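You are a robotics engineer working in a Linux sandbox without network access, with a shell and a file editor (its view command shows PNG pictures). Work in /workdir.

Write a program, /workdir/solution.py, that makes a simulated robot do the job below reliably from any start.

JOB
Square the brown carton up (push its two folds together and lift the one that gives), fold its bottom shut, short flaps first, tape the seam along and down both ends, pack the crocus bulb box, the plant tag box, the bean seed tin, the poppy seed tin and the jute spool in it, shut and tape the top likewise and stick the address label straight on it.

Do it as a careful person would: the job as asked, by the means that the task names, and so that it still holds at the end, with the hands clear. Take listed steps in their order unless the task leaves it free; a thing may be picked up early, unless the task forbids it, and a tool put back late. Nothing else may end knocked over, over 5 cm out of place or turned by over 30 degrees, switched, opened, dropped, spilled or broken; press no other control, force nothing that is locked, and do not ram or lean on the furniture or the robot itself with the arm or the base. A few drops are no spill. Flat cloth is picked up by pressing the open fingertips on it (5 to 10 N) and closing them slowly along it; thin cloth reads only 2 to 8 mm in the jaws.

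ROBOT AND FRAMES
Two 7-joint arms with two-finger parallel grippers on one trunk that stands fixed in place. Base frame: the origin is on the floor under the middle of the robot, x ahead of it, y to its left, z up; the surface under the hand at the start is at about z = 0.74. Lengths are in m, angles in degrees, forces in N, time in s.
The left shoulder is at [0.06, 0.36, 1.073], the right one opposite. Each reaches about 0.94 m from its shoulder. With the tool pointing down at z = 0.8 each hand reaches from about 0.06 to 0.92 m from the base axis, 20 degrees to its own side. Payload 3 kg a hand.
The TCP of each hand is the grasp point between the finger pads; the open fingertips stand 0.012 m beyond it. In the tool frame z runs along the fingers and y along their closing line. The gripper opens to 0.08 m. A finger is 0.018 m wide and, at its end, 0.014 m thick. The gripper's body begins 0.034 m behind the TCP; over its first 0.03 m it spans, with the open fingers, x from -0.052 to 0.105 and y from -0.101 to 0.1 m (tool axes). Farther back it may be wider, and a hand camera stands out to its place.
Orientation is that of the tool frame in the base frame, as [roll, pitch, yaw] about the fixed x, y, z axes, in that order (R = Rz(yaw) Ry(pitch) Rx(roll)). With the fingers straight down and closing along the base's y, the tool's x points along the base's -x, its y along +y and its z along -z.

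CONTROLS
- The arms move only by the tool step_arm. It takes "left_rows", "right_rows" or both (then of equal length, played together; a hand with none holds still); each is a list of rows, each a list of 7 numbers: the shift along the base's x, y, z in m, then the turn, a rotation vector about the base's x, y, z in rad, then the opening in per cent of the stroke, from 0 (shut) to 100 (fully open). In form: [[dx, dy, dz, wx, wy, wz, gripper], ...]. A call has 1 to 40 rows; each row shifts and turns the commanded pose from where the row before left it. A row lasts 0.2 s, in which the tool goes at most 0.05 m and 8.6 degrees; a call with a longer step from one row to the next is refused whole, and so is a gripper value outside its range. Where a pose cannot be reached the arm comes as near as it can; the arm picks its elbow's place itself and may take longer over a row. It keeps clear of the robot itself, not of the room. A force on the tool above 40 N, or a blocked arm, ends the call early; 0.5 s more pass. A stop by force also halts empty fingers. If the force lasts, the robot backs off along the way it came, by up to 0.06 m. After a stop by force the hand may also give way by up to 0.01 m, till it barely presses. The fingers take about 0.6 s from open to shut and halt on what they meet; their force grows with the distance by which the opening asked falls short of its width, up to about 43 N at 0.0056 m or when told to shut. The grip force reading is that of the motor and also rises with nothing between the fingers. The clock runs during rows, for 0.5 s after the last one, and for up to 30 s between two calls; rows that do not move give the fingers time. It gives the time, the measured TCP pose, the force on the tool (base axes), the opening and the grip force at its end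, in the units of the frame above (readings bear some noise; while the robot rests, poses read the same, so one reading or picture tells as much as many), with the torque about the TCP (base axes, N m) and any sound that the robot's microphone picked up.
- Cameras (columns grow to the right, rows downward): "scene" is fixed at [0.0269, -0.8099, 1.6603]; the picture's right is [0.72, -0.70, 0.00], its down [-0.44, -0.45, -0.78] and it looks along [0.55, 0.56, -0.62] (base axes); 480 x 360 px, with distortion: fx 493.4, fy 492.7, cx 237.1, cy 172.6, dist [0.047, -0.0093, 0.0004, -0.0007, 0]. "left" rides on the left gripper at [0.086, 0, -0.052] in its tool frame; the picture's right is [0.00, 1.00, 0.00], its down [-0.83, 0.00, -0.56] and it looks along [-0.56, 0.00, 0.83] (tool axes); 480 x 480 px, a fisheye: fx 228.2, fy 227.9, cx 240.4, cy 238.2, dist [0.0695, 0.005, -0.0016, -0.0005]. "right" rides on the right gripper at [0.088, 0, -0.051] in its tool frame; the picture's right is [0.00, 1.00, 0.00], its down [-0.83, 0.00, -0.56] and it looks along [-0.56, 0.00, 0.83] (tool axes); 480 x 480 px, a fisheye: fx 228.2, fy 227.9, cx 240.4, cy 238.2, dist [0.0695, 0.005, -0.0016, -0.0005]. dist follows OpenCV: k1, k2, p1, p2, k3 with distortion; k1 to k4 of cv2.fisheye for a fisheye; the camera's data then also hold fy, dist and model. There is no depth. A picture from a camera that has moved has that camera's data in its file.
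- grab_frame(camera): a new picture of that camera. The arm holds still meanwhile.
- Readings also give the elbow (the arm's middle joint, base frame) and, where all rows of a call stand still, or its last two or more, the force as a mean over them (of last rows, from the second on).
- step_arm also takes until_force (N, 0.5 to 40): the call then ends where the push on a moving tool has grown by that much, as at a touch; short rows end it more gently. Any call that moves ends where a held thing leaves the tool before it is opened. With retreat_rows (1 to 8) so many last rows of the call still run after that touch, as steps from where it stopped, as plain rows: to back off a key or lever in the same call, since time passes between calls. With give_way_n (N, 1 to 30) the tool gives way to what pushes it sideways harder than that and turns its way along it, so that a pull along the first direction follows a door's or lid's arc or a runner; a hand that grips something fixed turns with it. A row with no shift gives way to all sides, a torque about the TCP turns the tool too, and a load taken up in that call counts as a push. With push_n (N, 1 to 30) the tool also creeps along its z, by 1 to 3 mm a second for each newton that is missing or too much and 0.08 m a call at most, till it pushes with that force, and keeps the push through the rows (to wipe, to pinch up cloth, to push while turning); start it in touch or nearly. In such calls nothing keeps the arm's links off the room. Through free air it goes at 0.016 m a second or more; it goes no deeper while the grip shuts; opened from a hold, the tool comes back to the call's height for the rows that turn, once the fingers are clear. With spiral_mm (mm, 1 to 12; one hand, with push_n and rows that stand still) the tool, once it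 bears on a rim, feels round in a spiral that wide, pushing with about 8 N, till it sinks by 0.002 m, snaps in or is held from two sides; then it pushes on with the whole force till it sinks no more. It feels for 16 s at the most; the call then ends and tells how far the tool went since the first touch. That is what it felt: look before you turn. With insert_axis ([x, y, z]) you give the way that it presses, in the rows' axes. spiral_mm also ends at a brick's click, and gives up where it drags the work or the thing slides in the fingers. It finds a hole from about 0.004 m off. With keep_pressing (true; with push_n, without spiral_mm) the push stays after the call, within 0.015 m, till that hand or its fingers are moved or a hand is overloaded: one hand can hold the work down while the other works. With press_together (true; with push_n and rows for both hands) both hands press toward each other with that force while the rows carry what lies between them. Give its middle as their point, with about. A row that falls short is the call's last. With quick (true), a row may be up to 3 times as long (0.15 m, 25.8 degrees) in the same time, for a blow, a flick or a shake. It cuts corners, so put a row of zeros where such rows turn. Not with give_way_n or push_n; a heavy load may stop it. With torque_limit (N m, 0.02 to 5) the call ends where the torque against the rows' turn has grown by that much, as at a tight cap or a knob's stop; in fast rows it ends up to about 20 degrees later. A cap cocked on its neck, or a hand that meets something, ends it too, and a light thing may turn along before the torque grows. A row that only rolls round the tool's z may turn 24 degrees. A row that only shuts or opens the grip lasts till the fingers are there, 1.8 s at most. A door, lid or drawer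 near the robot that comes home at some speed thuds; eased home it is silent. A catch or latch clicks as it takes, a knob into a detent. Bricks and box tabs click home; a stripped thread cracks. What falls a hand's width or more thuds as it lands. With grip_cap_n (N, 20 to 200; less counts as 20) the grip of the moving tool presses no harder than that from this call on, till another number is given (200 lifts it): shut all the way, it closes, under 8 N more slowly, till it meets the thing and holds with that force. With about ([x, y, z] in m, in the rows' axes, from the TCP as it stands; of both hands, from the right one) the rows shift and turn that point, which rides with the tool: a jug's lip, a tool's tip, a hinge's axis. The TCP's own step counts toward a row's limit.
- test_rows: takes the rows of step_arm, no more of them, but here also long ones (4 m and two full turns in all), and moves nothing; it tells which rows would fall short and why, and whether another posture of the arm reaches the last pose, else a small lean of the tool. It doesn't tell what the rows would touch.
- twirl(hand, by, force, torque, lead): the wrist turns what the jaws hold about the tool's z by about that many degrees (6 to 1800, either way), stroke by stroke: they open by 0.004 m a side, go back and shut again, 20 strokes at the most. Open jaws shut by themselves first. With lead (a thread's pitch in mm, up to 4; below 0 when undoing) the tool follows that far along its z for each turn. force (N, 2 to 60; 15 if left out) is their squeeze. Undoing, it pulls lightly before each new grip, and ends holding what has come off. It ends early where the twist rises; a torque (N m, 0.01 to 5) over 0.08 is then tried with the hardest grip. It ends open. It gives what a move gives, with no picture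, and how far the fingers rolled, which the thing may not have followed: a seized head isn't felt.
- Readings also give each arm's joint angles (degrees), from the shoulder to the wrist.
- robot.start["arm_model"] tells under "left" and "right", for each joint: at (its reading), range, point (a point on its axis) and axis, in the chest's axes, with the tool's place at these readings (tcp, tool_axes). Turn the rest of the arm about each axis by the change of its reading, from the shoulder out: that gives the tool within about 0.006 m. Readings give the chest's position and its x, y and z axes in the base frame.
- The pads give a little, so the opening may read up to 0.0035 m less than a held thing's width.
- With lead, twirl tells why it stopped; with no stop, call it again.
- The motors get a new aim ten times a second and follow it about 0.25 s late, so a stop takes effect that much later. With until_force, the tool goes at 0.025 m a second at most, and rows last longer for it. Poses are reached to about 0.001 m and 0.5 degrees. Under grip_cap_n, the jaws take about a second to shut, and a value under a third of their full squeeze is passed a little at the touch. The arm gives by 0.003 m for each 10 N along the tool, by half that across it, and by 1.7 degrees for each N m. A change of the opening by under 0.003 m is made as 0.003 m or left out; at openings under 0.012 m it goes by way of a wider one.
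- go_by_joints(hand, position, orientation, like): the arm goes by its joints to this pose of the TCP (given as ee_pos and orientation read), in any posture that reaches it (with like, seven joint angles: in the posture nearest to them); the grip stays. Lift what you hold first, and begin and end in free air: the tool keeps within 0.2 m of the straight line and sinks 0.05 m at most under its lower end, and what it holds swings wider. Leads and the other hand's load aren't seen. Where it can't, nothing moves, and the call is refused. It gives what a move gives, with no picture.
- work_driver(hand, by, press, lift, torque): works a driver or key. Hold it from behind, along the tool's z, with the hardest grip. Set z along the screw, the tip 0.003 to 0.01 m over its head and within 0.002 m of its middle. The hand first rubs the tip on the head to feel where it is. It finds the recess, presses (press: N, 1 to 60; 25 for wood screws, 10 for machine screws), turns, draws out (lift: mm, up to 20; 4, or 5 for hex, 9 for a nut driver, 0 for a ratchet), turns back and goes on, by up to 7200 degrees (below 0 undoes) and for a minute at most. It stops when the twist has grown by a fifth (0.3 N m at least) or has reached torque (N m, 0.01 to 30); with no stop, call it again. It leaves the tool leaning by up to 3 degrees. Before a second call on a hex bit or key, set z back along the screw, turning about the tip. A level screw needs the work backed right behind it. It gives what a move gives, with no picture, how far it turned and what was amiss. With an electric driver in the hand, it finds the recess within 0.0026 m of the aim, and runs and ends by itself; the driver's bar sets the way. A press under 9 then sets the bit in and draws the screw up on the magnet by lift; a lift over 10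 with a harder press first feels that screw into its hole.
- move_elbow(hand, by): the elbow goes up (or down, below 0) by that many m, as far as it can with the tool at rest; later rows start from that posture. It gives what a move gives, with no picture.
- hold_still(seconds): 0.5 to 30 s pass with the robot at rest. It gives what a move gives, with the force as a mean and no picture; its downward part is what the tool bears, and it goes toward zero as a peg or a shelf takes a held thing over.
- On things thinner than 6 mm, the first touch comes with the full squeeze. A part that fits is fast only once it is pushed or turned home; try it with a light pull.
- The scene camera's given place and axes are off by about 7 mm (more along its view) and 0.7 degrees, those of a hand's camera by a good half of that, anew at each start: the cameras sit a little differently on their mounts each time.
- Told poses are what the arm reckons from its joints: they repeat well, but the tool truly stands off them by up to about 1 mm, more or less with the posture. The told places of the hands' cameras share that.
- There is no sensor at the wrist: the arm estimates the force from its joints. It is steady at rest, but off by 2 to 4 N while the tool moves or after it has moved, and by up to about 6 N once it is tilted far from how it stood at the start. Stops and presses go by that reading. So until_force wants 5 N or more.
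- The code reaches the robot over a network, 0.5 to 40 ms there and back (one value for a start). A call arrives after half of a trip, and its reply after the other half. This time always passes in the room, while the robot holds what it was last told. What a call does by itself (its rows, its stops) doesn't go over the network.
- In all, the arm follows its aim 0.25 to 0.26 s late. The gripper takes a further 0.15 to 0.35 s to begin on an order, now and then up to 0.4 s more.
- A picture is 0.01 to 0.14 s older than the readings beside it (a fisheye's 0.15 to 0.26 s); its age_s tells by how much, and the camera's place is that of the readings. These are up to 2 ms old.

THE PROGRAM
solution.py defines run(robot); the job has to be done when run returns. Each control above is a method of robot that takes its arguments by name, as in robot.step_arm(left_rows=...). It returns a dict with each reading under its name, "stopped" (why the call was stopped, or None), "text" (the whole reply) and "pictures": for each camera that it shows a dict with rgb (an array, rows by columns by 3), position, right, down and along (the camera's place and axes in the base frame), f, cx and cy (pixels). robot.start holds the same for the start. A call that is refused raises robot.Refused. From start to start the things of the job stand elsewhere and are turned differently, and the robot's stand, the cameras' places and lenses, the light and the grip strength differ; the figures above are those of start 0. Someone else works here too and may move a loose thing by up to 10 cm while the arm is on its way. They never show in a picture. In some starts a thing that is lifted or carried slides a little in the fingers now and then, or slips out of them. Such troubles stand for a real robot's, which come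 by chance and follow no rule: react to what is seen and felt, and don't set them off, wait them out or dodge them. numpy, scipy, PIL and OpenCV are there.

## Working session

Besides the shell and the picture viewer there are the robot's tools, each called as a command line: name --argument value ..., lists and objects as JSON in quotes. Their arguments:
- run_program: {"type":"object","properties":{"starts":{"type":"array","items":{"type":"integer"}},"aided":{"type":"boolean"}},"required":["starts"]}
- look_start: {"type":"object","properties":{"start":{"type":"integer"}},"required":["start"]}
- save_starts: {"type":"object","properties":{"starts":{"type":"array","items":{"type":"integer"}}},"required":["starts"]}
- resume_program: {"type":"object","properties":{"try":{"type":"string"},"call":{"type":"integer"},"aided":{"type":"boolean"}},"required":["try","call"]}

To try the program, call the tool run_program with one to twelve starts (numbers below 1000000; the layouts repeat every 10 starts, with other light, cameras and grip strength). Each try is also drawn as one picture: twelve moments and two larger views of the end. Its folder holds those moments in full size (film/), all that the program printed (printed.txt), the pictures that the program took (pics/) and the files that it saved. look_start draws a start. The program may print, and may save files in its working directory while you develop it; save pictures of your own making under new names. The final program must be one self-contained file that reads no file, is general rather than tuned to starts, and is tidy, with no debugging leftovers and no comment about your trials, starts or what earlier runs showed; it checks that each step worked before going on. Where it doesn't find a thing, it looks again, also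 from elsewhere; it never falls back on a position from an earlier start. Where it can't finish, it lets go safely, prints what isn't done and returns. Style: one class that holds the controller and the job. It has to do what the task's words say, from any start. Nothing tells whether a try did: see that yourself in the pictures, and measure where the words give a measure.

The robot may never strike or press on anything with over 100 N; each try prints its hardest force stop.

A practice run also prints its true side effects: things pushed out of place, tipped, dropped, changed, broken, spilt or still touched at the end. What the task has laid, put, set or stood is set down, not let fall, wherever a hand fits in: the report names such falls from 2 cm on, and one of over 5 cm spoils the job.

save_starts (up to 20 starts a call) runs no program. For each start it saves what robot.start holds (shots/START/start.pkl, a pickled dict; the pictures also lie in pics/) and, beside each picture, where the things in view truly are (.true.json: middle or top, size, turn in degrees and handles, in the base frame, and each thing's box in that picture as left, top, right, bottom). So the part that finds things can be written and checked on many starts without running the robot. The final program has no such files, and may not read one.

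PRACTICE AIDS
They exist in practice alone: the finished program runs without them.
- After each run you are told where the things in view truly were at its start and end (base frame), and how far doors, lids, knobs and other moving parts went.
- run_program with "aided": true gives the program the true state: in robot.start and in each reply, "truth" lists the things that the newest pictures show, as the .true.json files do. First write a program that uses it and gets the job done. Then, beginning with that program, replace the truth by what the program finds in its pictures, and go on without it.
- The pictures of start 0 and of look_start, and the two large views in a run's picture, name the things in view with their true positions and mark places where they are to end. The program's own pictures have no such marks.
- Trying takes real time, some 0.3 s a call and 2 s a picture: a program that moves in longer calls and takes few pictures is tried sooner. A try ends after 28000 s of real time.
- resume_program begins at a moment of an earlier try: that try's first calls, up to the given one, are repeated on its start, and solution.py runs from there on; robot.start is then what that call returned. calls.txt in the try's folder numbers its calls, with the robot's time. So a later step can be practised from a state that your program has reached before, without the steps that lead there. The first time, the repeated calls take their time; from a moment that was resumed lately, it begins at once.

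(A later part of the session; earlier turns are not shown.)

```bash
cd /workdir; cat src/b_vision.py
```

```text
# What the cameras see. A view is a hand camera's place, turn, lens and colours, the colours being
# scaled so that the table is white. A frame is a view redrawn as by a pinhole aimed at one thing.

# Hue, its leeway, and the least chroma.
HUES = {"card": (52, 21, 0.15), "jute spool": (52, 21, 0.16), "crocus bulb box": (-72, 35, 0.2),
        "plant tag box": (85, 14, 0.22), "bean seed tin": (155, 25, 0.22),
        "poppy seed tin": (-5, 25, 0.22), "roll": (52, 24, 0.37), "tape": (56, 22, 0.47)}
GRAIN = 0.0015                                  # about what a pixel covers on the table


def ramp(value, low, high):
    return np.clip((value - low) / (high - low), 0, 1)


def likeness(colours, kind):
    """How much each of these colours is like that kind of thing, from 0 to 1."""
    red, green, blue = np.moveaxis(np.log(colours + 0.035), -1, 0)
    if kind == "gun":
        return np.maximum(likeness(colours, "roll"), likeness(colours, "bean seed tin"))
    if kind == "black":
        return ramp(green, -0.9, -1.4) * ramp(red - blue, 0.15, 0.05)
    if kind == "white":
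        return ramp(green, -0.7, -0.3) * ramp(red - blue, 0.3, 0.15)
    if kind == "floor":
        return ramp(red - blue, -0.06, -0.14)
    hue, leeway, chroma = HUES[kind]
    off = abs(wrap(np.degrees(np.arctan2(green - blue, red - green)) - hue))
    return ramp(off / leeway, 1.3, 0.7) * ramp(np.hypot(red - green, green - blue) / chroma, 0.7, 1.3)


def view_of(hand, picture):
    turn = Rotation.from_matrix(np.column_stack([picture[key] for key in ("right", "down", "along")]))
    return SimpleNamespace(hand=hand, place=np.array(picture["position"]), turn=turn.as_matrix(),
                           focal=(picture["f"], picture["fy"]), centre=(picture["cx"], picture["cy"]),
                           dist=picture["dist"], colours=cv2.GaussianBlur(np.float32(picture["rgb"]), (0, 0), 0.6))


def balanced(view):
    """The view with its colours scaled so that the bare table is white."""
    points = patch(np.array([0.78, -0.12, TABLE]), AHEAD * 0.42, ACROSS * 1.2, 0.006)
    colours, seen = colours_at(view, points)
    weights = (np.linalg.norm(points - view.place, axis=2) ** -3 * np.where(points[..., 0] < 0.88, 1, 0.001))[seen]
    picks = colours[seen][np.searchsorted(np.cumsum(weights), np.linspace(0, 0.999, 999) * weights.sum())]
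    for share in (94, 50):
        white = np.median(picks[picks[:, 2] >= np.percentile(picks[:, 2], share)], 0)
        picks = picks[np.ptp(np.log((picks + 1) / white), axis=1) < 0.22]
    return altered(view, colours=view.colours / white)


def mounted(view, mount):
    """The view with its camera shifted and turned a little in its own axes."""
    return altered(view, place=view.place + view.turn @ mount[:3],
                   turn=view.turn @ Rotation.from_rotvec(mount[3:]).as_matrix())


def colours_at(view, points):
    """The colours at a grid of points, and where they are seen, clear of the hand's own fingers."""
    local = (points - view.place) @ view.turn
    radius = np.hypot(local[..., 0], local[..., 1]) + 1e-9
    angle = np.arctan2(radius, local[..., 2])
    bent = angle * np.polyval([*view.dist[::-1], 1], angle ** 2) / radius
    across, down = (local[..., axis] * bent * view.focal[axis] for axis in (0, 1))
    seen = ((np.hypot(across, down) < 245) & (np.maximum(abs(across), -down) < 234) & (down < 125)
            & ((down < 40) | (abs(across) < 62)))
    return cv2.remap(view.colours, np.float32(across + view.centre[0]),
                     np.float32(down + view.centre[1]), cv2.INTER_LINEAR), seen


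def share_at(views, points, kind):
    """The mean likeness at a grid of points, over the views that see each."""
    total = count = 0
    for view in views:
        colours, seen = colours_at(view, points)
        total, count = total + likeness(colours, kind) * seen, count + seen
    return total / np.maximum(count, 1)


def patch(middle, first, second, spacing=0.003):
    """A grid of points over the parallelogram with these two sides."""
    a, b = (np.linspace(-0.5, 0.5, int(np.linalg.norm(side) / spacing) + 2) for side in (first, second))
    return middle + a[:, None, None] * first + b[None, :, None] * second


def framed(view, parts, slack, kind, hidden=()):
    """The frame of these parts with some room round them, blind to the hidden parts."""
    corners = np.vstack(parts)
    toward = (corners.min(0) + corners.max(0)) / 2 - view.place
    turn = pointing(toward, view.turn[:, 0])
    local = (corners - view.place) @ turn
    spread = abs(local[:, :2] / np.maximum(local[:, 2:], 0.02)).max() + slack / np.linalg.norm(toward)
    focal = min(240, 750 * np.linalg.norm(toward))
    half = int(focal * min(spread, 1.5)) + 12
    rays = patch(turn[:, 2] * focal, 2 * half * turn[:, 1], 2 * half * turn[:, 0], 1.0001)
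    colours, seen = colours_at(view, view.place + rays)
    like = np.float32(likeness(colours, kind))
    like = np.maximum(like, binary_erosion(binary_fill_holes(like > 0.5), iterations=2))
    shaded = ramp(colours[..., 2], 0.2, 0.12) * (kind != "black")
    if kind != "black":
        colours = colours - 0.9 * colours.mean(2, keepdims=True)        # shadows don't move such edges
    frame = SimpleNamespace(view=view, turn=turn, focal=focal, half=half, step=half // 70 + 1,
                            colours=colours, like=like)
    hidden = [part for part in hidden if min((part - view.place) @ turn[:, 2]) > 0.02]
    frame.seen = seen & (silhouette(frame, hidden) == 0) if hidden else seen
    frame.votes = (np.maximum(2 * like - 1, shaded - 1) * frame.seen)[::frame.step, ::frame.step]
    return frame


def pixels(frame, points):
    local = (points - frame.view.place) @ frame.turn
    return frame.focal * local[:, :2] / np.maximum(local[:, 2:], 0.02) + frame.half


def silhouette(frame, parts, step=1):
    mask = np.zeros(frame.like[::step, ::step].shape, np.uint8)
    spots = np.int32(np.round(pixels(frame, np.vstack(parts)) * 16 / step))
    for part in np.split(spots, np.cumsum([len(part) for part in parts])[:-1]):
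        cv2.fillConvexPoly(mask, cv2.convexHull(part), 1, shift=4)
    return mask


def overlap(frames, parts):
    """Pixels of the right colour that the parts cover, less those of the wrong one."""
    return sum(frame.step ** 2 * frame.votes[silhouette(frame, parts, frame.step) > 0].sum()
               for frame in frames)


def outline(frame, parts):
    """Spots along the silhouette, their outward normals, and the two corners that each is between."""
    corners, mask = pixels(frame, np.vstack(parts)), binary_fill_holes(silhouette(frame, parts))
    starts = np.cumsum([0] + [len(part) for part in parts])
    hulls = [first + cv2.convexHull(np.float32(corners[first:last]), returnPoints=False).ravel()
             for first, last in zip(starts, starts[1:])]
    ends = np.vstack([np.column_stack([hull, np.roll(hull, -1)]) for hull in hulls])
    counts = np.int32(np.minimum(np.linalg.norm(corners[ends[:, 1]] - corners[ends[:, 0]], axis=1), 999) / 3 + 0.6)
    shares = np.concatenate([(np.arange(count) + 0.5) / max(count, 1) for count in counts])[:, None]
    ends = np.repeat(ends, counts, 0)
    ways = corners[ends[:, 1]] - corners[ends[:, 0]]
    spots = corners[ends[:, 0]] + shares * ways
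    normals = ways[:, ::-1] * (1, -1) / np.linalg.norm(ways, axis=1, keepdims=True)
    beyond = np.int32(np.round(spots + 1.6 * normals))
    keep = np.all((beyond > 0) & (beyond < len(mask)), 1)
    keep[keep] = ~mask[beyond[keep, 1], beyond[keep, 0]]
    return spots[keep], normals[keep], ends[keep]


def edges_near(frame, parts, reach):
    """Where the thing's colour ends near the parts' outline: rays in the camera's axes, the corners
    that each should pass between, and the number of spots that were in sight."""
    spots, normals, ends = outline(frame, parts)
    offsets = np.arange(-reach - 4, reach + 5)
    lines = np.float32(spots[:, None] + offsets[:, None] * normals[:, None])
    if not len(lines):
        return np.zeros((0, 3)), ends, 0
    like, colours, seen = (cv2.remap(np.float32(image), lines, None, cv2.INTER_LINEAR)
                           for image in (frame.like, frame.colours, frame.seen))
    falls = cv2.filter2D(like, -1, np.array([[1, 1, 1, 0, -1, -1, -1]]) / 3)[:, 4:-4]
    best = np.argmax(falls - 0.2 * abs(offsets[4:-4]) / reach, 1)
    rows = np.arange(len(best))[:, None]
    around = colours[rows, best[:, None] + np.arange(9)]
    inner, outer = around[:, :2].mean(1, keepdims=True), around[:, -2:].mean(1, keepdims=True)
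    inside = np.sum((around - outer) * (inner - outer), 2) / (np.sum((inner - outer) ** 2, 2) + 1e-6)
    spots = spots + normals * (best - reach - 2.5 + np.clip(inside[:, 2:-2], 0, 1).sum(1))[:, None]
    in_sight = seen.min(1) > 0.99
    found = in_sight & (falls.max(1) > 0.4)
    rays = np.column_stack([spots - frame.half, np.full(len(spots), frame.focal)])[found]
    rays *= frame.focal / np.linalg.norm(rays, axis=1, keepdims=True)
    return rays @ frame.turn.T @ frame.view.turn, ends[found], in_sight.sum()


def misses(view, corners, rays, ends):
    """By how many pixels the rays pass the edges between those corners."""
    local = (corners - view.place) @ view.turn
    normals = np.cross(local[ends[:, 0]], local[ends[:, 1]])
    return np.sum(normals * rays, 1) / np.linalg.norm(normals, axis=1)


def nudged(thing, by):
    """The thing with its figures changed by so many degrees, or grains along its own axes."""
    thing = moved(thing, by.get("x", 0) * GRAIN, by.get("y", 0) * GRAIN)
    return altered(thing, **{key: getattr(thing, key) + by[key] for key in by if key not in ("x", "y")})


def figures(thing):
    """The figures of a thing that its outline tells."""
    keys, stance = ["x", "y", "yaw"], getattr(thing, "stance", None)
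    if stance == UPRIGHT:
        return keys + ["shear"] + [name for name in FLAPS if getattr(thing, name) < 75]
    return keys + ["shear"] if stance == LYING and thing.shear > 10 else keys


def rough_fit(frames, model, guess, strides, keys):
    """Steps these figures of a thing till its model covers the most of its colour."""
    def merit(thing):
        return overlap(frames, model(thing)) - sum(
            8 * abs(getattr(thing, key) - getattr(guess, key)) for key in keys if key in FLAPS)

    best, most = guess, merit(guess)
    for stride in strides:
        for _ in range(8):
            before = best
            for key, sign in itertools.product(keys, (1, -1)):
                trial = nudged(best, {key: sign * stride})
                if (value := merit(trial)) > most:
                    best, most = trial, value
            if best is before:
                break
    return altered(best, cover=most)


def fine_fit(frames, model, thing):
    """Lays the model's outline on the edges seen. Its match is the share that lies on one."""
    keys = figures(thing)
    for reach in (8, 4, 3):
        edges = [edges_near(frame, model(thing), reach) for frame in frames]

        def errors(by):
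            corners = np.vstack(model(nudged(thing, dict(zip(keys, by)))))
            return np.concatenate([misses(frame.view, corners, rays, ends)
                                   for frame, (rays, ends, _) in zip(frames, edges)] + [0.3 * by])

        fit = least_squares(errors, np.zeros(len(keys)), loss="cauchy", f_scale=reach / 4,
                            diff_step=1e-3, max_nfev=8)
        thing = nudged(thing, dict(zip(keys, fit.x)))
    hits = np.sum(abs(fit.fun[:-len(keys)]) < 1.5)
    return altered(thing, match=hits / max(20, sum(count for _, _, count in edges)))


def fitted(views, kind, model, guesses, slack, hidden=()):
    """The best fit of a model to the views, starting from the likeliest of these guesses."""
    frames = [framed(view, [part for guess in guesses for part in model(guess)], slack, kind, hidden)
              for view in views]
    strides = [stride for stride in (24, 12, 6, 3) if stride * GRAIN <= slack]
    guesses = sorted(guesses, key=lambda guess: -overlap(frames, model(guess)))[:5]
    rough = []
    for keys in {("x", "y", "yaw"), tuple(figures(guesses[0]))}:
        rough += sorted((rough_fit(frames, model, guess, strides, keys) for guess in guesses),
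                        key=lambda thing: -thing.cover)[:3]
    return best_of(fine_fit(frames, model, thing) for thing in rough)


def best_of(things, least=-1.0):
    """The thing that matches best, or None if none matches that well."""
    return max((thing for thing in things if thing.match > least), key=lambda thing: thing.match, default=None)


def blobs(views, kind, height, size, but=()):
    """Places on the table where that colour shows at that height, away from the parts named."""
    points = patch(np.array([0.75, -0.14, TABLE + height]), AHEAD * 0.5, ACROSS * 1.2, 0.004)
    score = cv2.blur(share_at(views, points, kind), (round(size / 0.004),) * 2)
    for part in but:
        hull = cv2.convexHull(np.int32((part[:, 1::-1] - points[0, 0, 1::-1]) / 0.004))
        cv2.fillConvexPoly(score, hull, 0)
    while score.max() > 0.25:
        place = points[np.unravel_index(score.argmax(), score.shape)]
        yield SimpleNamespace(x=place[0], y=place[1], yaw=0.0)
        score[np.linalg.norm(points - place, axis=2) < size + 0.025] = 0


def find_blank(views):
    shape = dict(shear=2.0, stance=LYING, taped=False, **dict.fromkeys(FLAPS, 0.0))
    return best_of((fitted(views, "card", carton_parts,
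                           [altered(spot, yaw=yaw, **shape) for yaw in (-90.0, -120.0, -60.0)], 0.06)
                    for spot in blobs(views, "card", 0.005, 0.22)), 0.3)


def carton_variants(carton):
    """The shapes that a step may leave the carton in if it doesn't go as planned."""
    unfolded = dict.fromkeys(FLAPS, 0.0)
    if carton.stance == LYING:
        changes = [dict(shear=shear) for shear in (2.0, 25.0, 56.0)] + [dict(stance=UPRIGHT, shear=56.0)]
    elif carton.stance == ON_END:
        changes = [dict(stance=UPRIGHT)]
    else:
        changes = [dict(left=long, right=long, near=short, far=short)
                   for long in (-70.0, -35.0, 0.0, 50.0) for short in (0.0, 88.0) if long <= short]
        changes.append(dict.fromkeys(FLAPS, 90.0))
        if carton.left > 80 or carton.taped and carton.near < 20:
            changes.append(dict(unfolded, stance=ON_END, taped=True))
    return [carton] + [altered(carton, **change) for change in changes]


def find_carton(views, guess, doubted=False):
    found = [fitted(views, "card", carton_parts, [guess], 0.03)]
    if doubted or found[0].match < 0.65:
        shifts = list(itertools.product(np.arange(-0.12, 0.13, 0.04), repeat=2))
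        for variant in carton_variants(guess):
            guesses = [altered(moved(variant, *shift), yaw=variant.yaw + turn)
                       for shift in shifts for turn in (-25, 0, 25)]
            other = fitted(views, "card", carton_parts, guesses, 0.03)
            found.append(altered(other, match=other.match - 0.05))
    return best_of(found, 0.52)


def find_good(views, name, hidden, last=None):
    """A good as and where it was last seen, or else anywhere and any way up."""
    masked = hidden if name == "jute spool" else ()
    if last and (found := best_of([fitted(views, name, good_parts, [last], 0.012, masked)], 0.5)):
        return found
    long, wide, high = GOODS[name]
    if name.endswith("box"):
        postures = [((long, high, wide), None), ((wide, high, long), None)]
    else:
        postures = [((high, long, wide), 0)] * name.endswith("tin")
    found = []
    for spot in blobs(views, name, 0.7 * high, 0.025, hidden):
        for size, axis in [(GOODS[name], None if name.endswith("box") else 2), *postures]:
            guesses = [altered(spot, name=name, size=size, axis=axis, yaw=yaw)
                       for yaw in np.arange(0.0, 1 if axis == 2 else 180, 30)]
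            good = fitted(views, name, good_parts, guesses, 0.02, masked)
            found.append(altered(good, match=good.match - 0.08 * (size != GOODS[name])))
    return best_of(found, 0.56)


def find_packed(views, name, carton):
    """A good that shows inside the open carton, with the spot that it is nearest to. The spool has
    the card's own colour, and shows by its dark hole."""
    foot, along, left = axes(carton)
    points = patch(foot + UP * 0.045, along * (LONG + 0.03), left * (WIDE + 0.03), 0.002)
    ring = np.uint8(abs(np.hypot(*np.mgrid[-8:9, -8:9]) - 7) < 0.5)
    score = 0
    for view in views:
        share = cv2.blur(share_at([view], points, name), (13, 13))
        if name == "jute spool":
            light = np.log(colours_at(view, points)[0][..., 0] + 0.02)
            share *= 4 * (cv2.erode(light, ring) - cv2.blur(light, (3, 3)))
        score = np.maximum(score, share[17:-17, 17:-17])
    if score.max() < 0.5:
        return None
    offset = points[17:-17, 17:-17][np.unravel_index(score.argmax(), score.shape)] - foot
    spots = {"near": -along * 0.7, "far": along * 0.7, "left": left, "right": -left}
    return SimpleNamespace(name=name, size=GOODS[name], axis=None if name.endswith("box") else 2,
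                           spot=max(spots, key=lambda spot: spots[spot] @ offset))


def gun_colours(gun):
    """The parts of the gun that are green or orange."""
    return gun_parts(gun)[:2]


def find_gun(views, hidden, last=None):
    if last and (found := best_of([fitted(views, "gun", gun_colours, [last], 0.02)], 0.6)):
        return found
    return best_of((fitted(views, "gun", gun_colours,
                           [moved(altered(roll, yaw=float(yaw), flipped=side < 0), -0.068, -0.027 * side)
                            for yaw in range(-180, 180, 12) for side in (1, -1)], 0.02)
                    for roll in blobs(views, "gun", 0.045, 0.09, hidden)), 0.5)


def find_feeder(views, last=None):
    def body(label):
        return feeder_parts(label)[:1]

    if last and (found := best_of([fitted(views, "black", body, [last], 0.0)], 0.6)):
        return found
    return best_of((fitted(views, "black", body,
                           [moved(altered(spot, yaw=yaw), -0.03) for yaw in (-30.0, 0.0, 30.0)], 0.03)
                    for spot in blobs(views, "black", 0.04, 0.11)), 0.5)


def find_label(views, last):
    """The label, if it still lies on its feeder."""
    label = find_feeder(views, last)
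    if label:
        foot, along, left = axes(label)
        middle = foot + along * 0.02 + UP * LABEL_HEIGHT
        if share_at(views, patch(middle, along * 0.06, left * 0.06), "white").mean() > 0.4:
            return label
    return None


def label_on_carton(views, carton):
    """The label's angle to the seam, or None unless all of it lies on the carton's top."""
    _, along, left = axes(carton)
    top = patch(carton_top(carton), left * (WIDE - 0.01), along * (LONG - 0.01), 0.001)
    white = cv2.morphologyEx(np.uint8(share_at(views, top, "white") > 0.5), cv2.MORPH_OPEN, np.ones((3, 3)))
    if white.sum() < 2000:
        return None
    _, sides, angle = cv2.minAreaRect(cv2.findNonZero(white))
    whole = np.allclose(sorted(sides), (LABEL_WIDE * 1000, LABEL_LONG * 1000), atol=10)
    return wrap(angle + 90 * (sides[0] < sides[1]), 180) if whole else None


def tape_shares(view, carton, way):
    """How much of the seam's one half, and of the wall at that end, is under tape."""
    _, along, left = axes(carton)
    top, out = carton_top(carton), along * way
    return [share_at([view], patch(middle, side, left * 0.014), "tape").mean()
            for middle, side in ((top + out * 0.06, along * 0.09),
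                                 (top + out * (LONG / 2 + CARD) - UP * 0.02, UP * 0.024))]


def handle_mask(view):
    """Where the held gun's handle shows in the hand's own camera."""
    return likeness(view.colours[40:300:2, 100:380:2], "bean seed tin") > 0.5


def alike(first, second):
    return np.sum(first & second) / max(np.sum(first | second), 1)


def find_table_edge(views):
    floor = share_at(views, patch(np.array([0.55, -0.14, TABLE]), AHEAD * 0.3, ACROSS, 0.004), "floor")
    return 0.4 + 0.3 * float(np.median(floor.mean(0)))


def calibration(views, blank):
    """How each camera sits off its told place, from the flat carton's outline in several views."""
    by = np.zeros(15)

    def state(by):
        mounts = dict(zip(SIDE, by[3:].reshape(2, 6) * np.repeat([0.004, 0.007], 3)))
        return mounts, altered(blank, x=blank.x + by[0] / 100, y=blank.y + by[1] / 100, yaw=blank.yaw + by[2])

    for reach in (12, 6, 3):
        mounts, parts = state(by)[0], carton_parts(state(by)[1])
        edges = [edges_near(framed(mounted(view, mounts[view.hand]), parts, 0.02, "card"), parts, reach)
                 for view in views]

        def errors(by):
            mounts, corners = state(by)[0], np.vstack(carton_parts(state(by)[1]))
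            return np.concatenate([np.arcsinh(misses(mounted(view, mounts[view.hand]), corners, rays, ends))
                                   for view, (rays, ends, _) in zip(views, edges)] + [5 * by[3:]])

        by = least_squares(errors, by, max_nfev=12).x
    return state(by)
```

```bash
cd /workdir; cat src/c_motion.py src/d_see.py
```

```text
class Packer:
    """Drives both arms through the job."""

    def __init__(self, robot):
        self.robot = robot
        self.reply = robot.start
        self.aim = {hand: (*self.measured(hand), 100) for hand in SIDE}
        self.mounts = {hand: np.zeros(6) for hand in SIDE}
        self.table_edge = self.place = self.carton = self.gun = self.gun_home = self.label = None
        self.seams, self.label_angle, self.label_pressed = 0, None, False
        self.loads = {}                             # for a hand that holds a thing, where to put it back
        self.goods = {}
        self.spots = {"near": [], "far": [], "left": [], "right": []}

    # ---------------------------------------------------------------- moving

    def measured(self, hand):
        turn = Rotation.from_euler("xyz", self.reply[hand + "_orientation"], degrees=True)
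        return np.array(self.reply[hand + "_ee_pos"]), turn.as_matrix()

    def width(self, hand):
        return self.reply[hand + "_grip_width"]

    def force(self, hand):
        return np.array(self.reply[hand + "_contact_force"])

    def heard(self, sound):
        """How often the microphone picked up that sound during the last call."""
        return sum(line.count(sound) for line in self.reply["text"].splitlines()
                   if line.startswith("heard"))

    def here(self, *hands):
        return {hand: self.aim[hand] for hand in hands}

    def move(self, *stops, speed=0.04, turning=7.0, **options):
        """Goes straight from stop to stop, at so many metres and degrees a row. Tells whether a
        touch that was asked for ended it early, and raises RuntimeError if anything else did."""
        aim, rows, places = dict(self.aim), [], []
        hands = sorted({hand for stop in stops for hand in stop})
        for index, stop in enumerate(stops):
            goal = {**aim, **stop}
            ways = {hand: np.r_[goal[hand][0] - aim[hand][0],
                                Rotation.from_matrix(goal[hand][1] @ aim[hand][1].T).as_rotvec()]
                    for hand in hands}
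            count = max(max(np.linalg.norm(way[:3]) / speed,
                            np.degrees(np.linalg.norm(way[3:])) / turning) for way in ways.values())
            count = max(1, int(np.ceil(count - 1e-6)))
            rows += [{hand: [*map(float, ways[hand] / count), float(goal[hand][2])]
                      for hand in hands}] * count
            places += [index] * count
            aim = goal
        for first in range(0, len(rows), 40):
            batch = rows[first:first + 40]
            self.reply = self.robot.step_arm(
                **{hand + "_rows": [row[hand] for row in batch] for hand in hands}, **options)
            stopped = self.reply["stopped"]
            if stopped or "out of reach" in self.reply["text"]:
                for hand in hands:
                    self.aim[hand] = (*self.measured(hand), batch[0][hand][6])
                if stopped and "until_force" in options:
                    return True
                short = re.search(r"row (\d+):.*?short by ([\d.]+) m and ([\d.]+)", self.reply["text"])
                if stopped or not short or float(short[2]) > 0.012 or float(short[3]) > 6:
                    raise RuntimeError(f"a move ended early ({stopped or 'out of reach'})")
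                rest = stops[places[first + int(short[1]) - 1] + 1:]
                return bool(rest) and self.move(*rest, speed=speed, turning=turning, **options)
        self.aim = aim
        return False

    def grip(self, opening, *hands, **options):
        self.move(shifted(self.here(*hands), opening=opening), **options)

    def approach(self, stop):
        """Goes slowly to a stop that has to be reached without touching anything."""
        if self.move(stop, speed=0.005, until_force=14):
            raise RuntimeError("a hand met something on its way")

    def take(self, what, narrowest, widest, *hands, force=200):
        """Shuts the fingers, and makes sure that a thing of the right width is between them."""
        self.grip(0, *hands, grip_cap_n=force)
        if not all(narrowest < self.width(hand) < widest for hand in hands):
            raise RuntimeError(f"the {what} is not in the fingers")

    def wait(self, seconds):
        self.reply = self.robot.hold_still(seconds=seconds)

    def unwind(self, hand):
        """Brings an arm whose elbow has swung far out back to its plain posture."""
        joints = self.reply[hand + "_joint angles"]
        if abs(joints[2]) < 50 and abs(joints[4]) < 80:
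            return
        self.travel(self.raised(self.here(hand), 0.35))
        place = self.parked(hand)[hand][0] + UP * 0.05
        self.reply = self.robot.go_by_joints(hand=hand, position=place.tolist(),
                                             orientation=[180, 0, 180], like=PLAIN_POSTURE[hand])
        self.aim[hand] = (place, DOWN, self.aim[hand][2])

    def travel(self, *stops, speed=0.045):
        """Moves through free air, turning each wrist the way round that its range allows."""
        path, aim = [], dict(self.aim)
        for stop in stops:
            ends = {hand: [(pose[0], *lean_and_spin(hand, pose[1])) for pose in (aim[hand], goal)]
                    for hand, goal in stop.items()}
            count = max(max(np.linalg.norm(b[0] - a[0]) / speed,
                            (np.degrees(np.linalg.norm(b[1] - a[1])) + abs(b[2] - a[2])) / 8)
                        for a, b in ends.values())
            for share in steps(0, 1, 1 / max(count, 1)):
                path.append({})
                for hand, (a, b) in ends.items():
                    place, lean, spin = (p + share * (q - p) for p, q in zip(a, b))
                    turn = Rotation.from_rotvec(lean).as_matrix() @ about(UP, spin) @ DOWN
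                    path[-1][hand] = (place, turn, stop[hand][2])
            aim.update(stop)
        self.move(*path, path[-1], speed=speed, turning=8.3)
        for hand in path[-1]:
            self.correct_aim(hand)

    def correct_aim(self, hand):
        """Draws the noted aim of a free hand toward where it stands, as the two drift apart."""
        (place, turn, opening), (true_place, true_turn) = self.aim[hand], self.measured(hand)
        share = np.interp(np.linalg.norm(true_place - place), (0.0015, 0.004), (0.35, 1.0))
        error = Rotation.from_matrix(true_turn @ turn.T).as_rotvec()
        self.aim[hand] = (place + share * (true_place - place),
                          Rotation.from_rotvec(share * error).as_matrix() @ turn, opening)

    def raised(self, stop, height):
        """The stop with each hand lifted to at least that height over the table."""
        return {hand: (place + UP * max(0.0, TABLE + height - place[2]), turn, jaw)
                for hand, (place, turn, jaw) in stop.items()}

    def hop(self, stop, height, speed=0.045):
        """Travels to a stop by way of that height over the table."""
        self.travel(self.raised(self.here(*stop), height), self.raised(stop, height), stop,
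                    speed=speed)

    def parked(self, hand, *poses):
        """A stop out of the way of the other hand, also when that one goes to these poses."""
        side = SIDE[hand]
        aside = max([0.34 - 0.12 * side] + [0.36 + side * pose[0][1] for pose in poses])
        return {hand: (np.array([0.64, side * aside, TABLE + 0.32]), DOWN, 100)}

    def put_down(self, hand, pose):
        """Sets what the hand holds down in that pose, lets go, and rises."""
        laying = {hand: (*pose[:2], 0)}
        self.move(shifted(self.here(hand), UP * 0.03), speed=0.012)
        self.hop(shifted(laying, UP * 0.04), 0.24, speed=0.03)
        self.move(laying, speed=0.005, until_force=14)
        self.grip(min(100, (self.width(hand) + 0.012) / STROKE * 100), hand)
        del self.loads[hand]
        self.move(self.raised(self.here(hand), 0.24), speed=0.025)

    def withdraw(self, hand):
        """After a mishap: puts back what the hand holds, or lets go and backs away."""
        if hand in self.loads:
            self.move(self.here(hand), self.here(hand), self.here(hand))
            if self.width(hand) > 0.012:
                self.put_down(hand, self.loads[hand])
            self.loads.pop(hand, None)
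        self.grip(max(self.aim[hand][2], 30), hand)
        self.move(drawn_back(self.here(hand), 0.04), speed=0.012)
        self.move(self.raised(self.here(hand), 0.3), speed=0.025)

    # ---------------------------------------------------------------- looking

    def look(self, *hands):
        pictures = {hand: self.robot.grab_frame(camera=hand)["pictures"][hand] for hand in hands}
        return [balanced(mounted(view_of(hand, pictures[hand]), self.mounts[hand])) for hand in hands]

    @staticmethod
    def overlook(thing, height):
        """Both hands over a thing, with their cameras looking at it from either side."""
        middle = np.clip(axes(thing)[0], (0.6, -0.21, TABLE), (0.66, 0.1, TABLE))
        return {hand: (middle + ACROSS * side * 0.12 + UP * height,
                       pointing(-UP, ACROSS * side), 100) for hand, side in SIDE.items()}

    def look_out(self, places):
        self.hop({hand: (np.array([*place, TABLE + 0.34]), DOWN, 100)
                  for hand, place in zip(SIDE, places)}, 0.3)
        return self.look(*SIDE)

    def seek(self, what, views, find, otherwise=None):
        """Finds a thing in these views, or else looks for it from one place after another."""
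        found = map(find, itertools.chain([views], map(self.look_out, LOOKOUTS)))
        if thing := next(filter(None, found), otherwise):
            return thing
        raise RuntimeError(f"the {what} is nowhere to be seen")

    def survey(self):
        """Finds the flat carton, calibrates the cameras on it, and finds all else."""
        self.mounts = {hand: np.zeros(6) for hand in SIDE}
        views = self.look_out(LOOKOUTS[0])
        blank = self.seek("carton", views, find_blank)
        for height in (0.34, 0.2):
            self.travel(self.overlook(blank, height))
            views += self.look(*SIDE)
        blank = self.seek("carton", views, find_blank)
        self.mounts, blank = calibration(views, blank)
        views = [mounted(view, self.mounts[view.hand]) for view in views]
        self.table_edge = find_table_edge(views)
        self.see_things(views[:4], blank, GOODS)
        self.choose_place()
        self.carton = blank

    def see_things(self, views, carton, names):
        """Finds the gun, the label feeder and these goods, of which some may be in the carton."""
        hidden = carton_parts(carton)
        self.gun = self.seek("tape gun", views, lambda views: find_gun(views, hidden))
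        self.label = self.seek("label feeder", views, find_feeder)
        hidden += gun_parts(self.gun)
        for name in list(names):
            self.goods[name] = self.seek(name, views, lambda views: find_good(views, name, hidden),
                                         carton.taped and find_packed(views[:2], name, carton))
            if spot := getattr(self.goods[name], "spot", None):
                self.spots[spot].append(self.goods.pop(name))

    def see_carton(self, guess, doubted=False):
        """Looks at the carton from over it, and notes how it stands and how its flaps are."""
        self.carton = guess
        top = max(part[:, 2].max() for part in carton_parts(guess)) - TABLE
        top = max(top, 0.26 * doubted)
        self.travel(self.raised(self.here(*SIDE), top + 0.04))
        for hand in SIDE:
            self.unwind(hand)
        self.travel(self.overlook(guess, np.clip(top + 0.13, 0.28, 0.42)))
        views = self.look(*SIDE)
        self.carton = self.seek("carton", views, lambda views: find_carton(views, guess, doubted))
        if self.seams == 2:
            self.label_angle = label_on_carton(views, self.carton)
        return views

    def see_tape(self):
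        """Whether tape runs along the seam and down both ends."""
        carton = self.carton
        _, along, left = axes(carton)
        top = carton_top(carton)
        self.hop({LEFT: (top - along * 0.15 + UP * 0.08, pointing(-UP, -along), 100),
                  RIGHT: (top + along * 0.14 - left * 0.03 + UP * 0.09, pointing(-UP, 1.5 * along - left), 100)},
                 top[2] - TABLE + 0.08)
        return all(min(tape_shares(view, carton, -SIDE[view.hand])) > 0.65 for view in self.look(*SIDE))

    def see_near(self, what, hand, find):
        """Finds a thing that the hand is about to take, in that hand's view."""
        thing = find(self.look(hand))
        if not thing:
            raise RuntimeError(f"the {what} is no longer where it was")
        return thing
```

```bash
cd /workdir; sed -n 1,400p src/e_job.py
```

```text
    # ---------------------------------------------------------------- choosing places

    def surroundings(self, but=None):
        parts = gun_parts(self.gun) + feeder_parts(self.label)
        for name, good in self.goods.items():
            if name != but:
                parts += good_parts(good)
        return parts

    def clearest(self, places, points_at):
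        """Of these places, in order of liking, the one where the points stay clearest of things."""
        reliefs = [relief(self.surroundings(), margin) for margin in (0.004, 0.012, 0.024)]
        return min(places, key=lambda place: [hits(points_at(place)) for hits in reliefs])

    @staticmethod
    def footprint(thing, low, high):
        return (axes(thing)[0] + UP * 0.002
                + filled((*low, 0), (*high, 0)) @ about(UP, thing.yaw).T)

    def choose_place(self):
        """Where the carton is worked on: on the table, clear of things, in reach of both arms."""
        x = max(0.64, self.table_edge + 0.10)
        y = -0.14 + 1.3 * (x - 0.64)
        places = [SimpleNamespace(x=x, y=y + aside, yaw=TAPING_YAW)
                  for aside in (0, 0.02, -0.02, 0.04, 0.06, -0.04, 0.08)]
        self.place = self.clearest(places, lambda place: self.footprint(place, (-0.14, -0.09),
                                                                        (0.14, 0.09)))

    # ---------------------------------------------------------------- squaring up

    def slide_blank(self):
        """Slides the flat carton, under both hands, to where its folds are free to take."""
        blank = self.carton
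        nearer = np.clip(0.65 - blank.x, -0.09, 0)

        def pressing(at, height=0.004):
            foot, along, ahead = axes(at)
            return {hand: tips_at(foot - along * side * 0.13 + ahead * nearer + UP * height,
                                  pointing(-UP, -along * side), 100) for hand, side in SIDE.items()}

        def room(at):
            poses = [pose for angle in (2, 46, 55) for pose in self.on_folds(at, angle, -0.008).values()]
            return np.vstack([self.footprint(at, (-0.185, -0.125), (0.185, 0.125)),
                              *map(hand_points, poses)])

        x = max(0.645, self.table_edge + 0.12)
        places = [altered(blank, x=x + ahead, y=-0.17 + aside, yaw=-85.0)
                  for ahead in (0, 0.03) for aside in sorted(np.arange(-9, 10) / 100, key=abs)]
        if abs(blank.x - x) < 0.04 and abs(blank.y + 0.17) < 0.09 and abs(blank.yaw + 85) < 9:
            places.insert(0, blank)
        goal = self.clearest(places, room)
        if goal is blank:
            return
        self.hop(pressing(blank, 0.04), 0.25)
        self.move(pressing(blank), speed=0.008)
        self.move(*(pressing(blend(blank, goal, share)) for share in steps(0, 1, 0.2)),
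                  speed=0.012, turning=3)
        self.move(pressing(goal, 0.03), speed=0.01)
        self.see_carton(goal)

    @staticmethod
    def on_folds(tube, angle, squeeze):
        """Both hands at the folds of a lying tube that they have sheared to that angle. They lean
        back as the walls rise, and the left one climbs to keep its camera off the table."""
        foot, along, _ = axes(tube)
        right_fold = foot + along * (LONG + WIDE * cosd(tube.shear)) / 2
        left_fold = right_fold - along * (LONG + WIDE * cosd(angle))

        turn = leaning(-along, np.interp(angle, (35, 55, 70, 100), (0, 24, 28, 52)), -along)
        height = np.interp(angle, (35, 55, 66, 78, 100), (0.002, 0.010, 0.013, 0.028, 0.053))
        push = squeeze - CARD * sind(angle) + max(0, height - 0.004) * cosd(angle) / sind(angle)
        left = (left_fold + along * push + UP * height - turn @ (-HALF_FINGER, 0, TIP), turn, 70)

        turn = leaning(along, np.interp(angle, (28, 62), (0, 25)), along)
        contact = (right_fold + along * (CARD * sind(angle) - squeeze)
                   + UP * (0.005 + WIDE * sind(angle - 2)))
        depth = min(0.012, 0.0012 + 0.055 * sind(angle))
        return {LEFT: left, RIGHT: (contact - turn @ (-HALF_FINGER, 0, TIP - depth), turn, 70)}

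    def open_tube(self):
        """Pushes the folds together, lifts the right one, and bends the creases past square."""
        if self.carton.shear < 10:
            self.slide_blank()
        tube = self.carton
        first = max(2.0, tube.shear)

        def at(angle):
            return self.on_folds(tube, angle, np.interp(angle, (8, 25, 55), (0.0148, 0.006, 0.002)))

        ready = self.on_folds(tube, first, -0.008)
        self.hop(shifted(ready, UP * 0.08), 0.25)
        self.approach(ready)
        self.move(at(first), speed=0.005)
        if first < 10 and (self.force(RIGHT) - self.force(LEFT)) @ axes(tube)[1] < 16:
            raise RuntimeError("the carton's folds are not between the hands")
        self.move(at(first), *map(at, steps(first, max(first, 15), 2)), speed=0.005)
        self.move(*map(at, steps(max(first, 15), 100, 4)), speed=0.012, turning=4)
        self.wait(5)
        self.move(*(self.on_folds(tube, angle, -0.001) for angle in steps(100, 50, 5)),
                  self.on_folds(tube, 50, -0.012), speed=0.014, turning=5)
        foot, along, _ = axes(tube)
        x, y, _ = foot + along * (0.036 + WIDE * (cosd(tube.shear) - cosd(56)) / 2)
        self.see_carton(altered(tube, x=x, y=y, shear=56.0))

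    def stand_up(self):
        """Pinches the upper bottom flap and tips the tube onto its top end."""
        tube = self.carton
        foot, along, ahead = axes(tube)
        depth = WIDE * sind(tube.shear) + 2 * CARD
        pivot = foot + ahead * HALF_TUBE
        pinch = foot - ahead * (HALF_TUBE - 0.012) + UP * (depth - CARD / 2)
        fingers = (ahead * cosd(25) - along * sind(25)) * cosd(6) - UP * sind(6)
        turn = pointing(fingers, np.cross(UP, fingers))
        goal = self.clearest([altered(tube, stance=UPRIGHT, x=self.place.x, y=self.place.y - aside)
                              for aside in (0.02, 0.04, 0.06)],
                             lambda at: self.footprint(at, (-0.17, -0.08), (0.17, 0.08)))
        back = axes(goal)[0] - ahead * depth / 2 - pivot

        def tipped(angle, lift=0.003):
            return {RIGHT: (pivot + back * sind(angle) + about(-along, angle) @ (pinch - pivot)
                            + UP * lift, about(-along, angle * 87 / 90) @ turn, 0)}

        taking = {RIGHT: (pinch, turn, 60)}
        self.travel({**self.parked(LEFT), RIGHT: (np.array([0.48, -0.36, 1.05]), DOWN, 60)},
                    shifted(taking, UP * 0.12 - fingers * 0.07), shifted(taking, -fingers * 0.05))
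        self.approach(taking)
        self.take("bottom flap", 0.0015, 0.006, RIGHT)
        self.move(*map(tipped, steps(0, 90, 4)), tipped(90, -0.001), speed=0.02, turning=4.1)
        self.grip(35, RIGHT)
        self.move(shifted(self.here(RIGHT), UP * 0.05), speed=0.02)
        self.see_carton(goal)

    @staticmethod
    def pinch_pose(carton, name, camera, offset, lean, opening):
        """A hand on the edge of a flap, off its middle and leaning toward the camera's side."""
        hinge, out = flap_hinge(carton, name)
        along, _ = flap_axes(out, getattr(carton, name))
        return (hinge + camera * offset + along * (FLAP - 0.012),
                pointing(-along * cosd(lean) - camera * sind(lean), camera), opening)

    def on_long_flaps(self, carton, lift=0.0, opening=0):
        """Each hand on one long flap, at opposite ends so that the hands pass each other."""
        along = axes(carton)[1]
        lean = np.interp(0.16 - WIDE * cosd(carton.shear), (0.04, 0.13), (33, 0))
        return shifted({hand: self.pinch_pose(carton, hand, -along * side, 0.08, lean, opening)
                        for hand, side in SIDE.items()}, UP * lift)

    def guide(self, *phases):
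        """Pinches both long flaps, and takes the carton through these phases. Each gives what is
        to change, and for how many seconds that is held."""
        carton = self.carton
        taking = self.on_long_flaps(carton, 0, 45)
        self.hop(drawn_back(taking, 0.045), carton_top(carton)[2] - TABLE + 0.15)
        self.approach(taking)
        self.take("long flap", 0.0015, 0.006, LEFT, RIGHT)
        for changes, seconds in phases:
            goal = altered(carton, **changes)
            lift = 0.0 if "left" in changes else 0.003
            count = max(abs(getattr(goal, key) - getattr(carton, key)) for key in changes) / 5
            self.move(*(self.on_long_flaps(blend(carton, goal, share), lift)
                        for share in [0, *steps(0, 1, 1 / max(count, 1))]), speed=0.013, turning=5)
            if seconds:
                self.wait(seconds)
            carton = goal
        self.move(self.on_long_flaps(carton), speed=0.005)
        self.grip(40, LEFT, RIGHT)
        self.move(drawn_back(self.aim, 0.045), speed=0.02)
        self.see_carton(carton)

    def square_tube(self):
        """Shears the walls until they stay square, turns the tube into its place, and bends the
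        long flaps outward so that the short ones can be reached."""
        self.guide(({"left": 0.0, "right": 0.0}, 0), ({"shear": 134.0}, 25), ({"shear": 90.0}, 0),
                   ({**vars(self.place), "yaw": FOLDING_YAW}, 0),
                   ({"left": -62.0, "right": -62.0}, 5), ({"left": -34.0, "right": -34.0}, 0))

    def raise_long_flaps(self):
        """Brings the long flaps upright: pushed from so low, they would lift the carton."""
        self.guide(({"left": 9.0, "right": 9.0}, 10), ({"left": 0.0, "right": 0.0}, 0),
                   (vars(self.place), 0))

    # ---------------------------------------------------------------- folding

    @staticmethod
    def push_pose(carton, name, angle, radius, lean, opening, gap=0.0, face=1):
        """A hand whose fingertips push a flap on its outer face, or on its inner one (-1)."""
        hinge, out = flap_hinge(carton, name)
        along, normal = flap_axes(out, angle)
        point = hinge + along * radius + face * normal * (CARD / 2 + gap)
        return tips_on(point, face * normal, leaning(out, lean, out), opening)

    def fold_short_flaps(self):
        """Folds both short flaps in at once, and holds them far past shut so that they stay down."""
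        carton = self.carton
        first = min(carton.near, carton.far)

        def at(angle, gap=0.0):
            radius = np.interp(angle, (50, 125, 155), (0.058, 0.040, 0.034))
            lean = np.interp(angle, (0, 70, 125), (0, 14, 4))
            return {hand: self.push_pose(carton, name, angle, radius, lean, 0, gap)
                    for hand, name in ((LEFT, "near"), (RIGHT, "far"))}

        self.travel(self.raised(at(first, 0.018), carton_top(carton)[2] - TABLE + 0.16))
        self.move(at(first, 0.018), speed=0.025)
        self.move(*map(at, [first, *steps(first, 120, 8)]), speed=0.01)
        self.move(*map(at, steps(120, 158, 5)), speed=0.004, until_force=24)
        self.wait(15)
        self.move(*map(at, steps(150, 80, 10)), speed=0.01)
        self.see_carton(altered(carton, near=88.0, far=88.0, left=-40.0, right=-40.0))

    def fold_long_flaps(self):
        """Folds both long flaps over the short ones, and holds them shut until they lean in."""
        carton = self.carton
        first = min(carton.left, carton.right)

        def at(angle, gap=0.0):
            return {hand: self.push_pose(carton, hand, angle, 0.058, 35, 80, gap) for hand in SIDE}

        self.hop(at(first, 0.02), carton_top(carton)[2] - TABLE + 0.12)
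        self.move(*map(at, [first, *steps(first, 30, 8)]), speed=0.009)
        self.move(*map(at, steps(30, 90, 8)), at(90, -0.003), speed=0.009)
        self.wait(12)
        self.move(*map(at, steps(90, 45, 8)), speed=0.01)
        self.see_carton(altered(carton, left=53.0, right=53.0, near=89.0, far=89.0))

    # ---------------------------------------------------------------- taping

    @staticmethod
    def on_gun(gun, ahead, opening, spin=0, pitch=0.0, slope=0.0):
        """The right hand on the handle, pitched toward the gun's nose, about which the gun is raised
        to that slope."""
        foot, along, left = axes(gun)
        place = foot + along * GUN_NOSE + (GUN_NOSE - ahead) * (UP * sind(slope) - along * cosd(slope))
        return {RIGHT: (place + UP * GUN_GRIP_HEIGHT, about(left, -pitch) @ about(UP, gun.yaw + spin) @ DOWN, opening)}

    @staticmethod
    def roller_at(place, turn):
        return place + turn @ ROLLER

    def reach_for_gun(self, ahead, spin=0, pitch=0.0):
        """Brings the open fingers down round the handle, looking at it twice on the way."""
        self.hop(self.raised(self.on_gun(self.gun, 0, 100, spin), 0.2), 0.25)
        flipped = self.gun.flipped
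        self.see_gun(self.gun)
        self.travel(shifted(self.on_gun(self.gun, 0, 100, spin), UP * 0.06))
        near = fitted(self.look(RIGHT), "gun", gun_colours, [self.gun], 0.012)
        if near.match < 0.3 or apart(near, self.gun) > 0.01 or near.flipped != flipped:
            raise RuntimeError("the tape gun is no longer where it was")
        taking = self.on_gun(self.gun, ahead, 70, spin, pitch)
        self.travel(shifted(taking, UP * 0.04))
        self.approach(taking)

    def take_gun(self):
        """Takes the handle with one finger up against the roll, which keeps the gun from twisting."""
        self.reach_for_gun(GUN_SEAT - 0.008)
        self.gun_home = self.gun_home or self.gun
        self.grip(34, RIGHT)
        self.move(self.on_gun(self.gun, GUN_SEAT + 0.003, 34), speed=0.003)
        self.take("tape gun's handle", 0.018, 0.027, RIGHT)
        self.loads.update(self.on_gun(self.gun_home, GUN_SEAT, 0))

    def see_gun(self, guess):
        self.gun = self.see_near("tape gun", RIGHT, lambda views: find_gun(views, (), guess))

    def gun_astray(self):
        gun, home = self.gun, self.gun_home
        return home and (gun.flipped or apart(gun, home) > 0.025 or abs(wrap(gun.yaw - home.yaw)) > 15)

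    def tidy_gun(self):
        """Lays a gun that has fallen back in its place. One that lies the wrong way up is lifted by
        its butt till it hangs, and swung down the other way."""
        spin = 0 if abs(wrap(self.gun.yaw - 70)) < 125 else 180
        last = (spin + 180 * self.gun.flipped) % 360
        home = altered(self.gun_home, yaw=min(self.gun_home.yaw, 15.0)) if last else self.gun_home
        self.travel(self.parked(LEFT, self.on_gun(self.gun, 0, 0)[RIGHT]))
        if self.gun.flipped:
            self.reach_for_gun(GUN_BUTT, spin, 22)
            self.take("tape gun's handle", 0.018, 0.027, RIGHT, force=20)
            self.move(*(self.on_gun(self.gun, GUN_BUTT, 0, spin, 22, slope) for slope in steps(0, 70, 7)), speed=0.015)
            self.hop(shifted(self.on_gun(home, GUN_BUTT, 0, last, 50, 77), UP * 0.02), 0.42, 0.025)
            self.move(*(self.on_gun(home, GUN_BUTT, 0, last, slope * 0.65, slope) for slope in steps(77, 7, 7)), speed=0.012)
            self.move(self.on_gun(home, GUN_BUTT, 0, last), speed=0.004, until_force=14)
            self.grip(45, RIGHT)
            self.hop(self.raised(self.on_gun(home, 0, 100, last), 0.24), 0.1)
        else:
            self.reach_for_gun(GUN_SEAT - 0.008, spin)
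            self.take("tape gun's handle", 0.018, 0.027, RIGHT)
            self.loads.update(self.on_gun(home, GUN_SEAT - 0.008, 0, last))
            self.put_down(RIGHT, self.loads[RIGHT])
        self.see_gun(home)

    def hold_aside(self, carton, ahead):
        """The left hand presses on the left rim of the shut carton, out of the seam's way."""
        _, along, left = axes(carton)
        holding = {LEFT: tips_on(carton_top(carton) + left * 0.06 + along * ahead - UP * 0.009,
                                 UP, leaning(left, 23, left), 90)}
        self.travel(shifted(holding, left * 0.06 + UP * 0.07), shifted(holding, UP * 0.03))
        self.move(holding, speed=0.007)

    def let_go_aside(self, carton):
        self.move(shifted(self.here(LEFT), UP * 0.03), speed=0.008)
        self.travel(shifted(self.here(LEFT), axes(carton)[2] * 0.1 + UP * 0.06), self.parked(LEFT))

    def tape_seam(self):
        """Runs the gun up the far end, along the seam and down the near end, and cuts the tape."""
        carton = self.carton
        _, along, left = axes(carton)
        top, end, leg = carton_top(carton), LONG / 2 + CARD, 0.048 if carton.taped else 0.054

        def roller(ahead, height, slope, aside=0.0):
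            turn = pointing(left, UP * sind(slope) - along * cosd(slope))
            return {RIGHT: (top + along * ahead + left * aside + UP * height - turn @ ROLLER, turn, 0)}

        def press(ahead, height, slope, wanted):
            """Moves the roller in on an end wall till the arm gives by that much, or the fingers
            begin to be pried apart. Tells how far ahead it is aimed then."""
            out, widest = np.sign(ahead), self.width(RIGHT) + 0.00055
            for _ in range(7):
                self.move(roller(ahead, height, slope), speed=0.004)
                give = (self.roller_at(*self.measured(RIGHT)) - self.roller_at(*self.aim[RIGHT][:2])) @ along * out
                if give > wanted or self.width(RIGHT) > widest:
                    break
                ahead -= out * np.clip(wanted + 0.0015 - give, 0.0015, 0.0035)
            return ahead

        opening = np.interp(min(carton.left, carton.right), (37, 53), (100, 55))
        holding = {LEFT: tips_on(top - along * 0.085 - UP * 0.009, UP, leaning(-along, 20, -along), opening)}
        self.travel(shifted(holding, UP * 0.09))
        self.move(holding, speed=0.007)
        self.take_gun()
        gripped = handle_mask(*self.look(RIGHT))
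        self.move(shifted(self.here(RIGHT), UP * 0.04), speed=0.012)
        self.travel(self.raised(self.here(RIGHT), 0.3), roller(0.12, 0.1, 70, -0.15),
                    roller(end + 0.035, 0.05, 95), speed=0.03)
        if alike(gripped, handle_mask(*self.look(RIGHT))) < 0.7:
            raise RuntimeError("the tape gun has slid in the fingers")
        self.move(roller(end + 0.03, -leg, 92), speed=0.02)
        wall = press(end + 0.005, -leg, 92, 0.0065)
        self.move(roller(wall, -0.002, 92), speed=0.005)
        self.move(*(roller(end - 0.004 + 0.007 * cosd(a), 0.007 * sind(a), 92 - a / 4)
                    for a in (30, 60, 90)), speed=0.004)
        self.move(roller(0.04, 0.008, 70), speed=0.008)
        self.move(shifted(self.here(LEFT), UP * 0.04), speed=0.008)
        self.move(shifted(self.here(LEFT), left * 0.15 + UP * 0.02))
        self.hold_aside(carton, 0.0)
        self.move(roller(0.0, 0.007, 45), roller(0.004 - end, 0.005, 25), speed=0.01)
        self.move(roller(-end - 0.007, 0.004, 25), roller(-end - 0.016, -0.002, 25),
                  roller(-end - 0.016, -0.008, 25), speed=0.004)
        wall = press(-end - 0.011, -0.008, 25, 0.004)
        self.move(roller(wall, 0.002 - leg, 25), speed=0.004)
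        for slope in (48, 53, 58, 63):
            self.move(roller(wall - 0.003, -leg, slope), speed=0.005, turning=4)
            if self.heard("snap"):
                break
        self.move(roller(-end - 0.04, -leg, slope), speed=0.008)
        self.move(roller(-end - 0.04, 0.06, 70), speed=0.02)
        self.carton = altered(carton, **dict.fromkeys(FLAPS, 90.0))
        self.let_go_aside(carton)
        self.move(self.raised(self.here(RIGHT), 0.36), speed=0.02)
        self.put_down(RIGHT, self.loads[RIGHT])
        self.see_gun(self.gun_home)
        self.see_carton(self.carton, doubted=True)

    def check_seam(self):
        if self.see_tape():
            self.seams += 1
        else:
            self.see_carton(self.carton)
            self.tape_seam()

    # ---------------------------------------------------------------- turning over

    def quarter_turn(self, first, last, opening, squeeze):
        """Takes the carton between the fingertips and tips it away from the robot by a quarter
        turn. First and last tell where it is held: ahead of its place, and over the table."""
        carton, goal = self.carton, altered(self.carton, **vars(self.place))

        def holding(share, gap, lift=0.0):
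            foot, along, left = axes(blend(carton, goal, share))
            angle = 90 * share
            point = (foot + along * (first[0] + share * (last[0] - first[0]))
                     + UP * (first[1] * cosd(angle) + last[1] * sind(angle) + lift))
            camera = about(left, angle - 90) @ UP
            return {hand: tips_at(point + left * side * (WIDE / 2 + CARD + gap),
                                  pointing(-left * side, camera), opening)
                    for hand, side in SIDE.items()}

        self.travel(holding(0, 0.07, 0.14), holding(0, 0.03))
        self.move(holding(0, -squeeze), speed=0.006)
        self.move(*(holding(share, -squeeze, 0.008) for share in [0, *steps(0, 1, 1 / 18)]),
                  speed=0.014, turning=5.1)
        self.move(holding(1, -squeeze), speed=0.004)
        self.move(holding(1, 0.03), speed=0.008)
        self.travel(holding(1, 0.07, 0.14))
        return goal

    def tip_on_end(self):
        goal = self.quarter_turn((0.0, 0.15), (0.03, LONG / 2 + CARD), 25, 0.006)
        self.see_carton(altered(goal, stance=ON_END, taped=True, shear=90.0, **dict.fromkeys(FLAPS, 0.0)))
```

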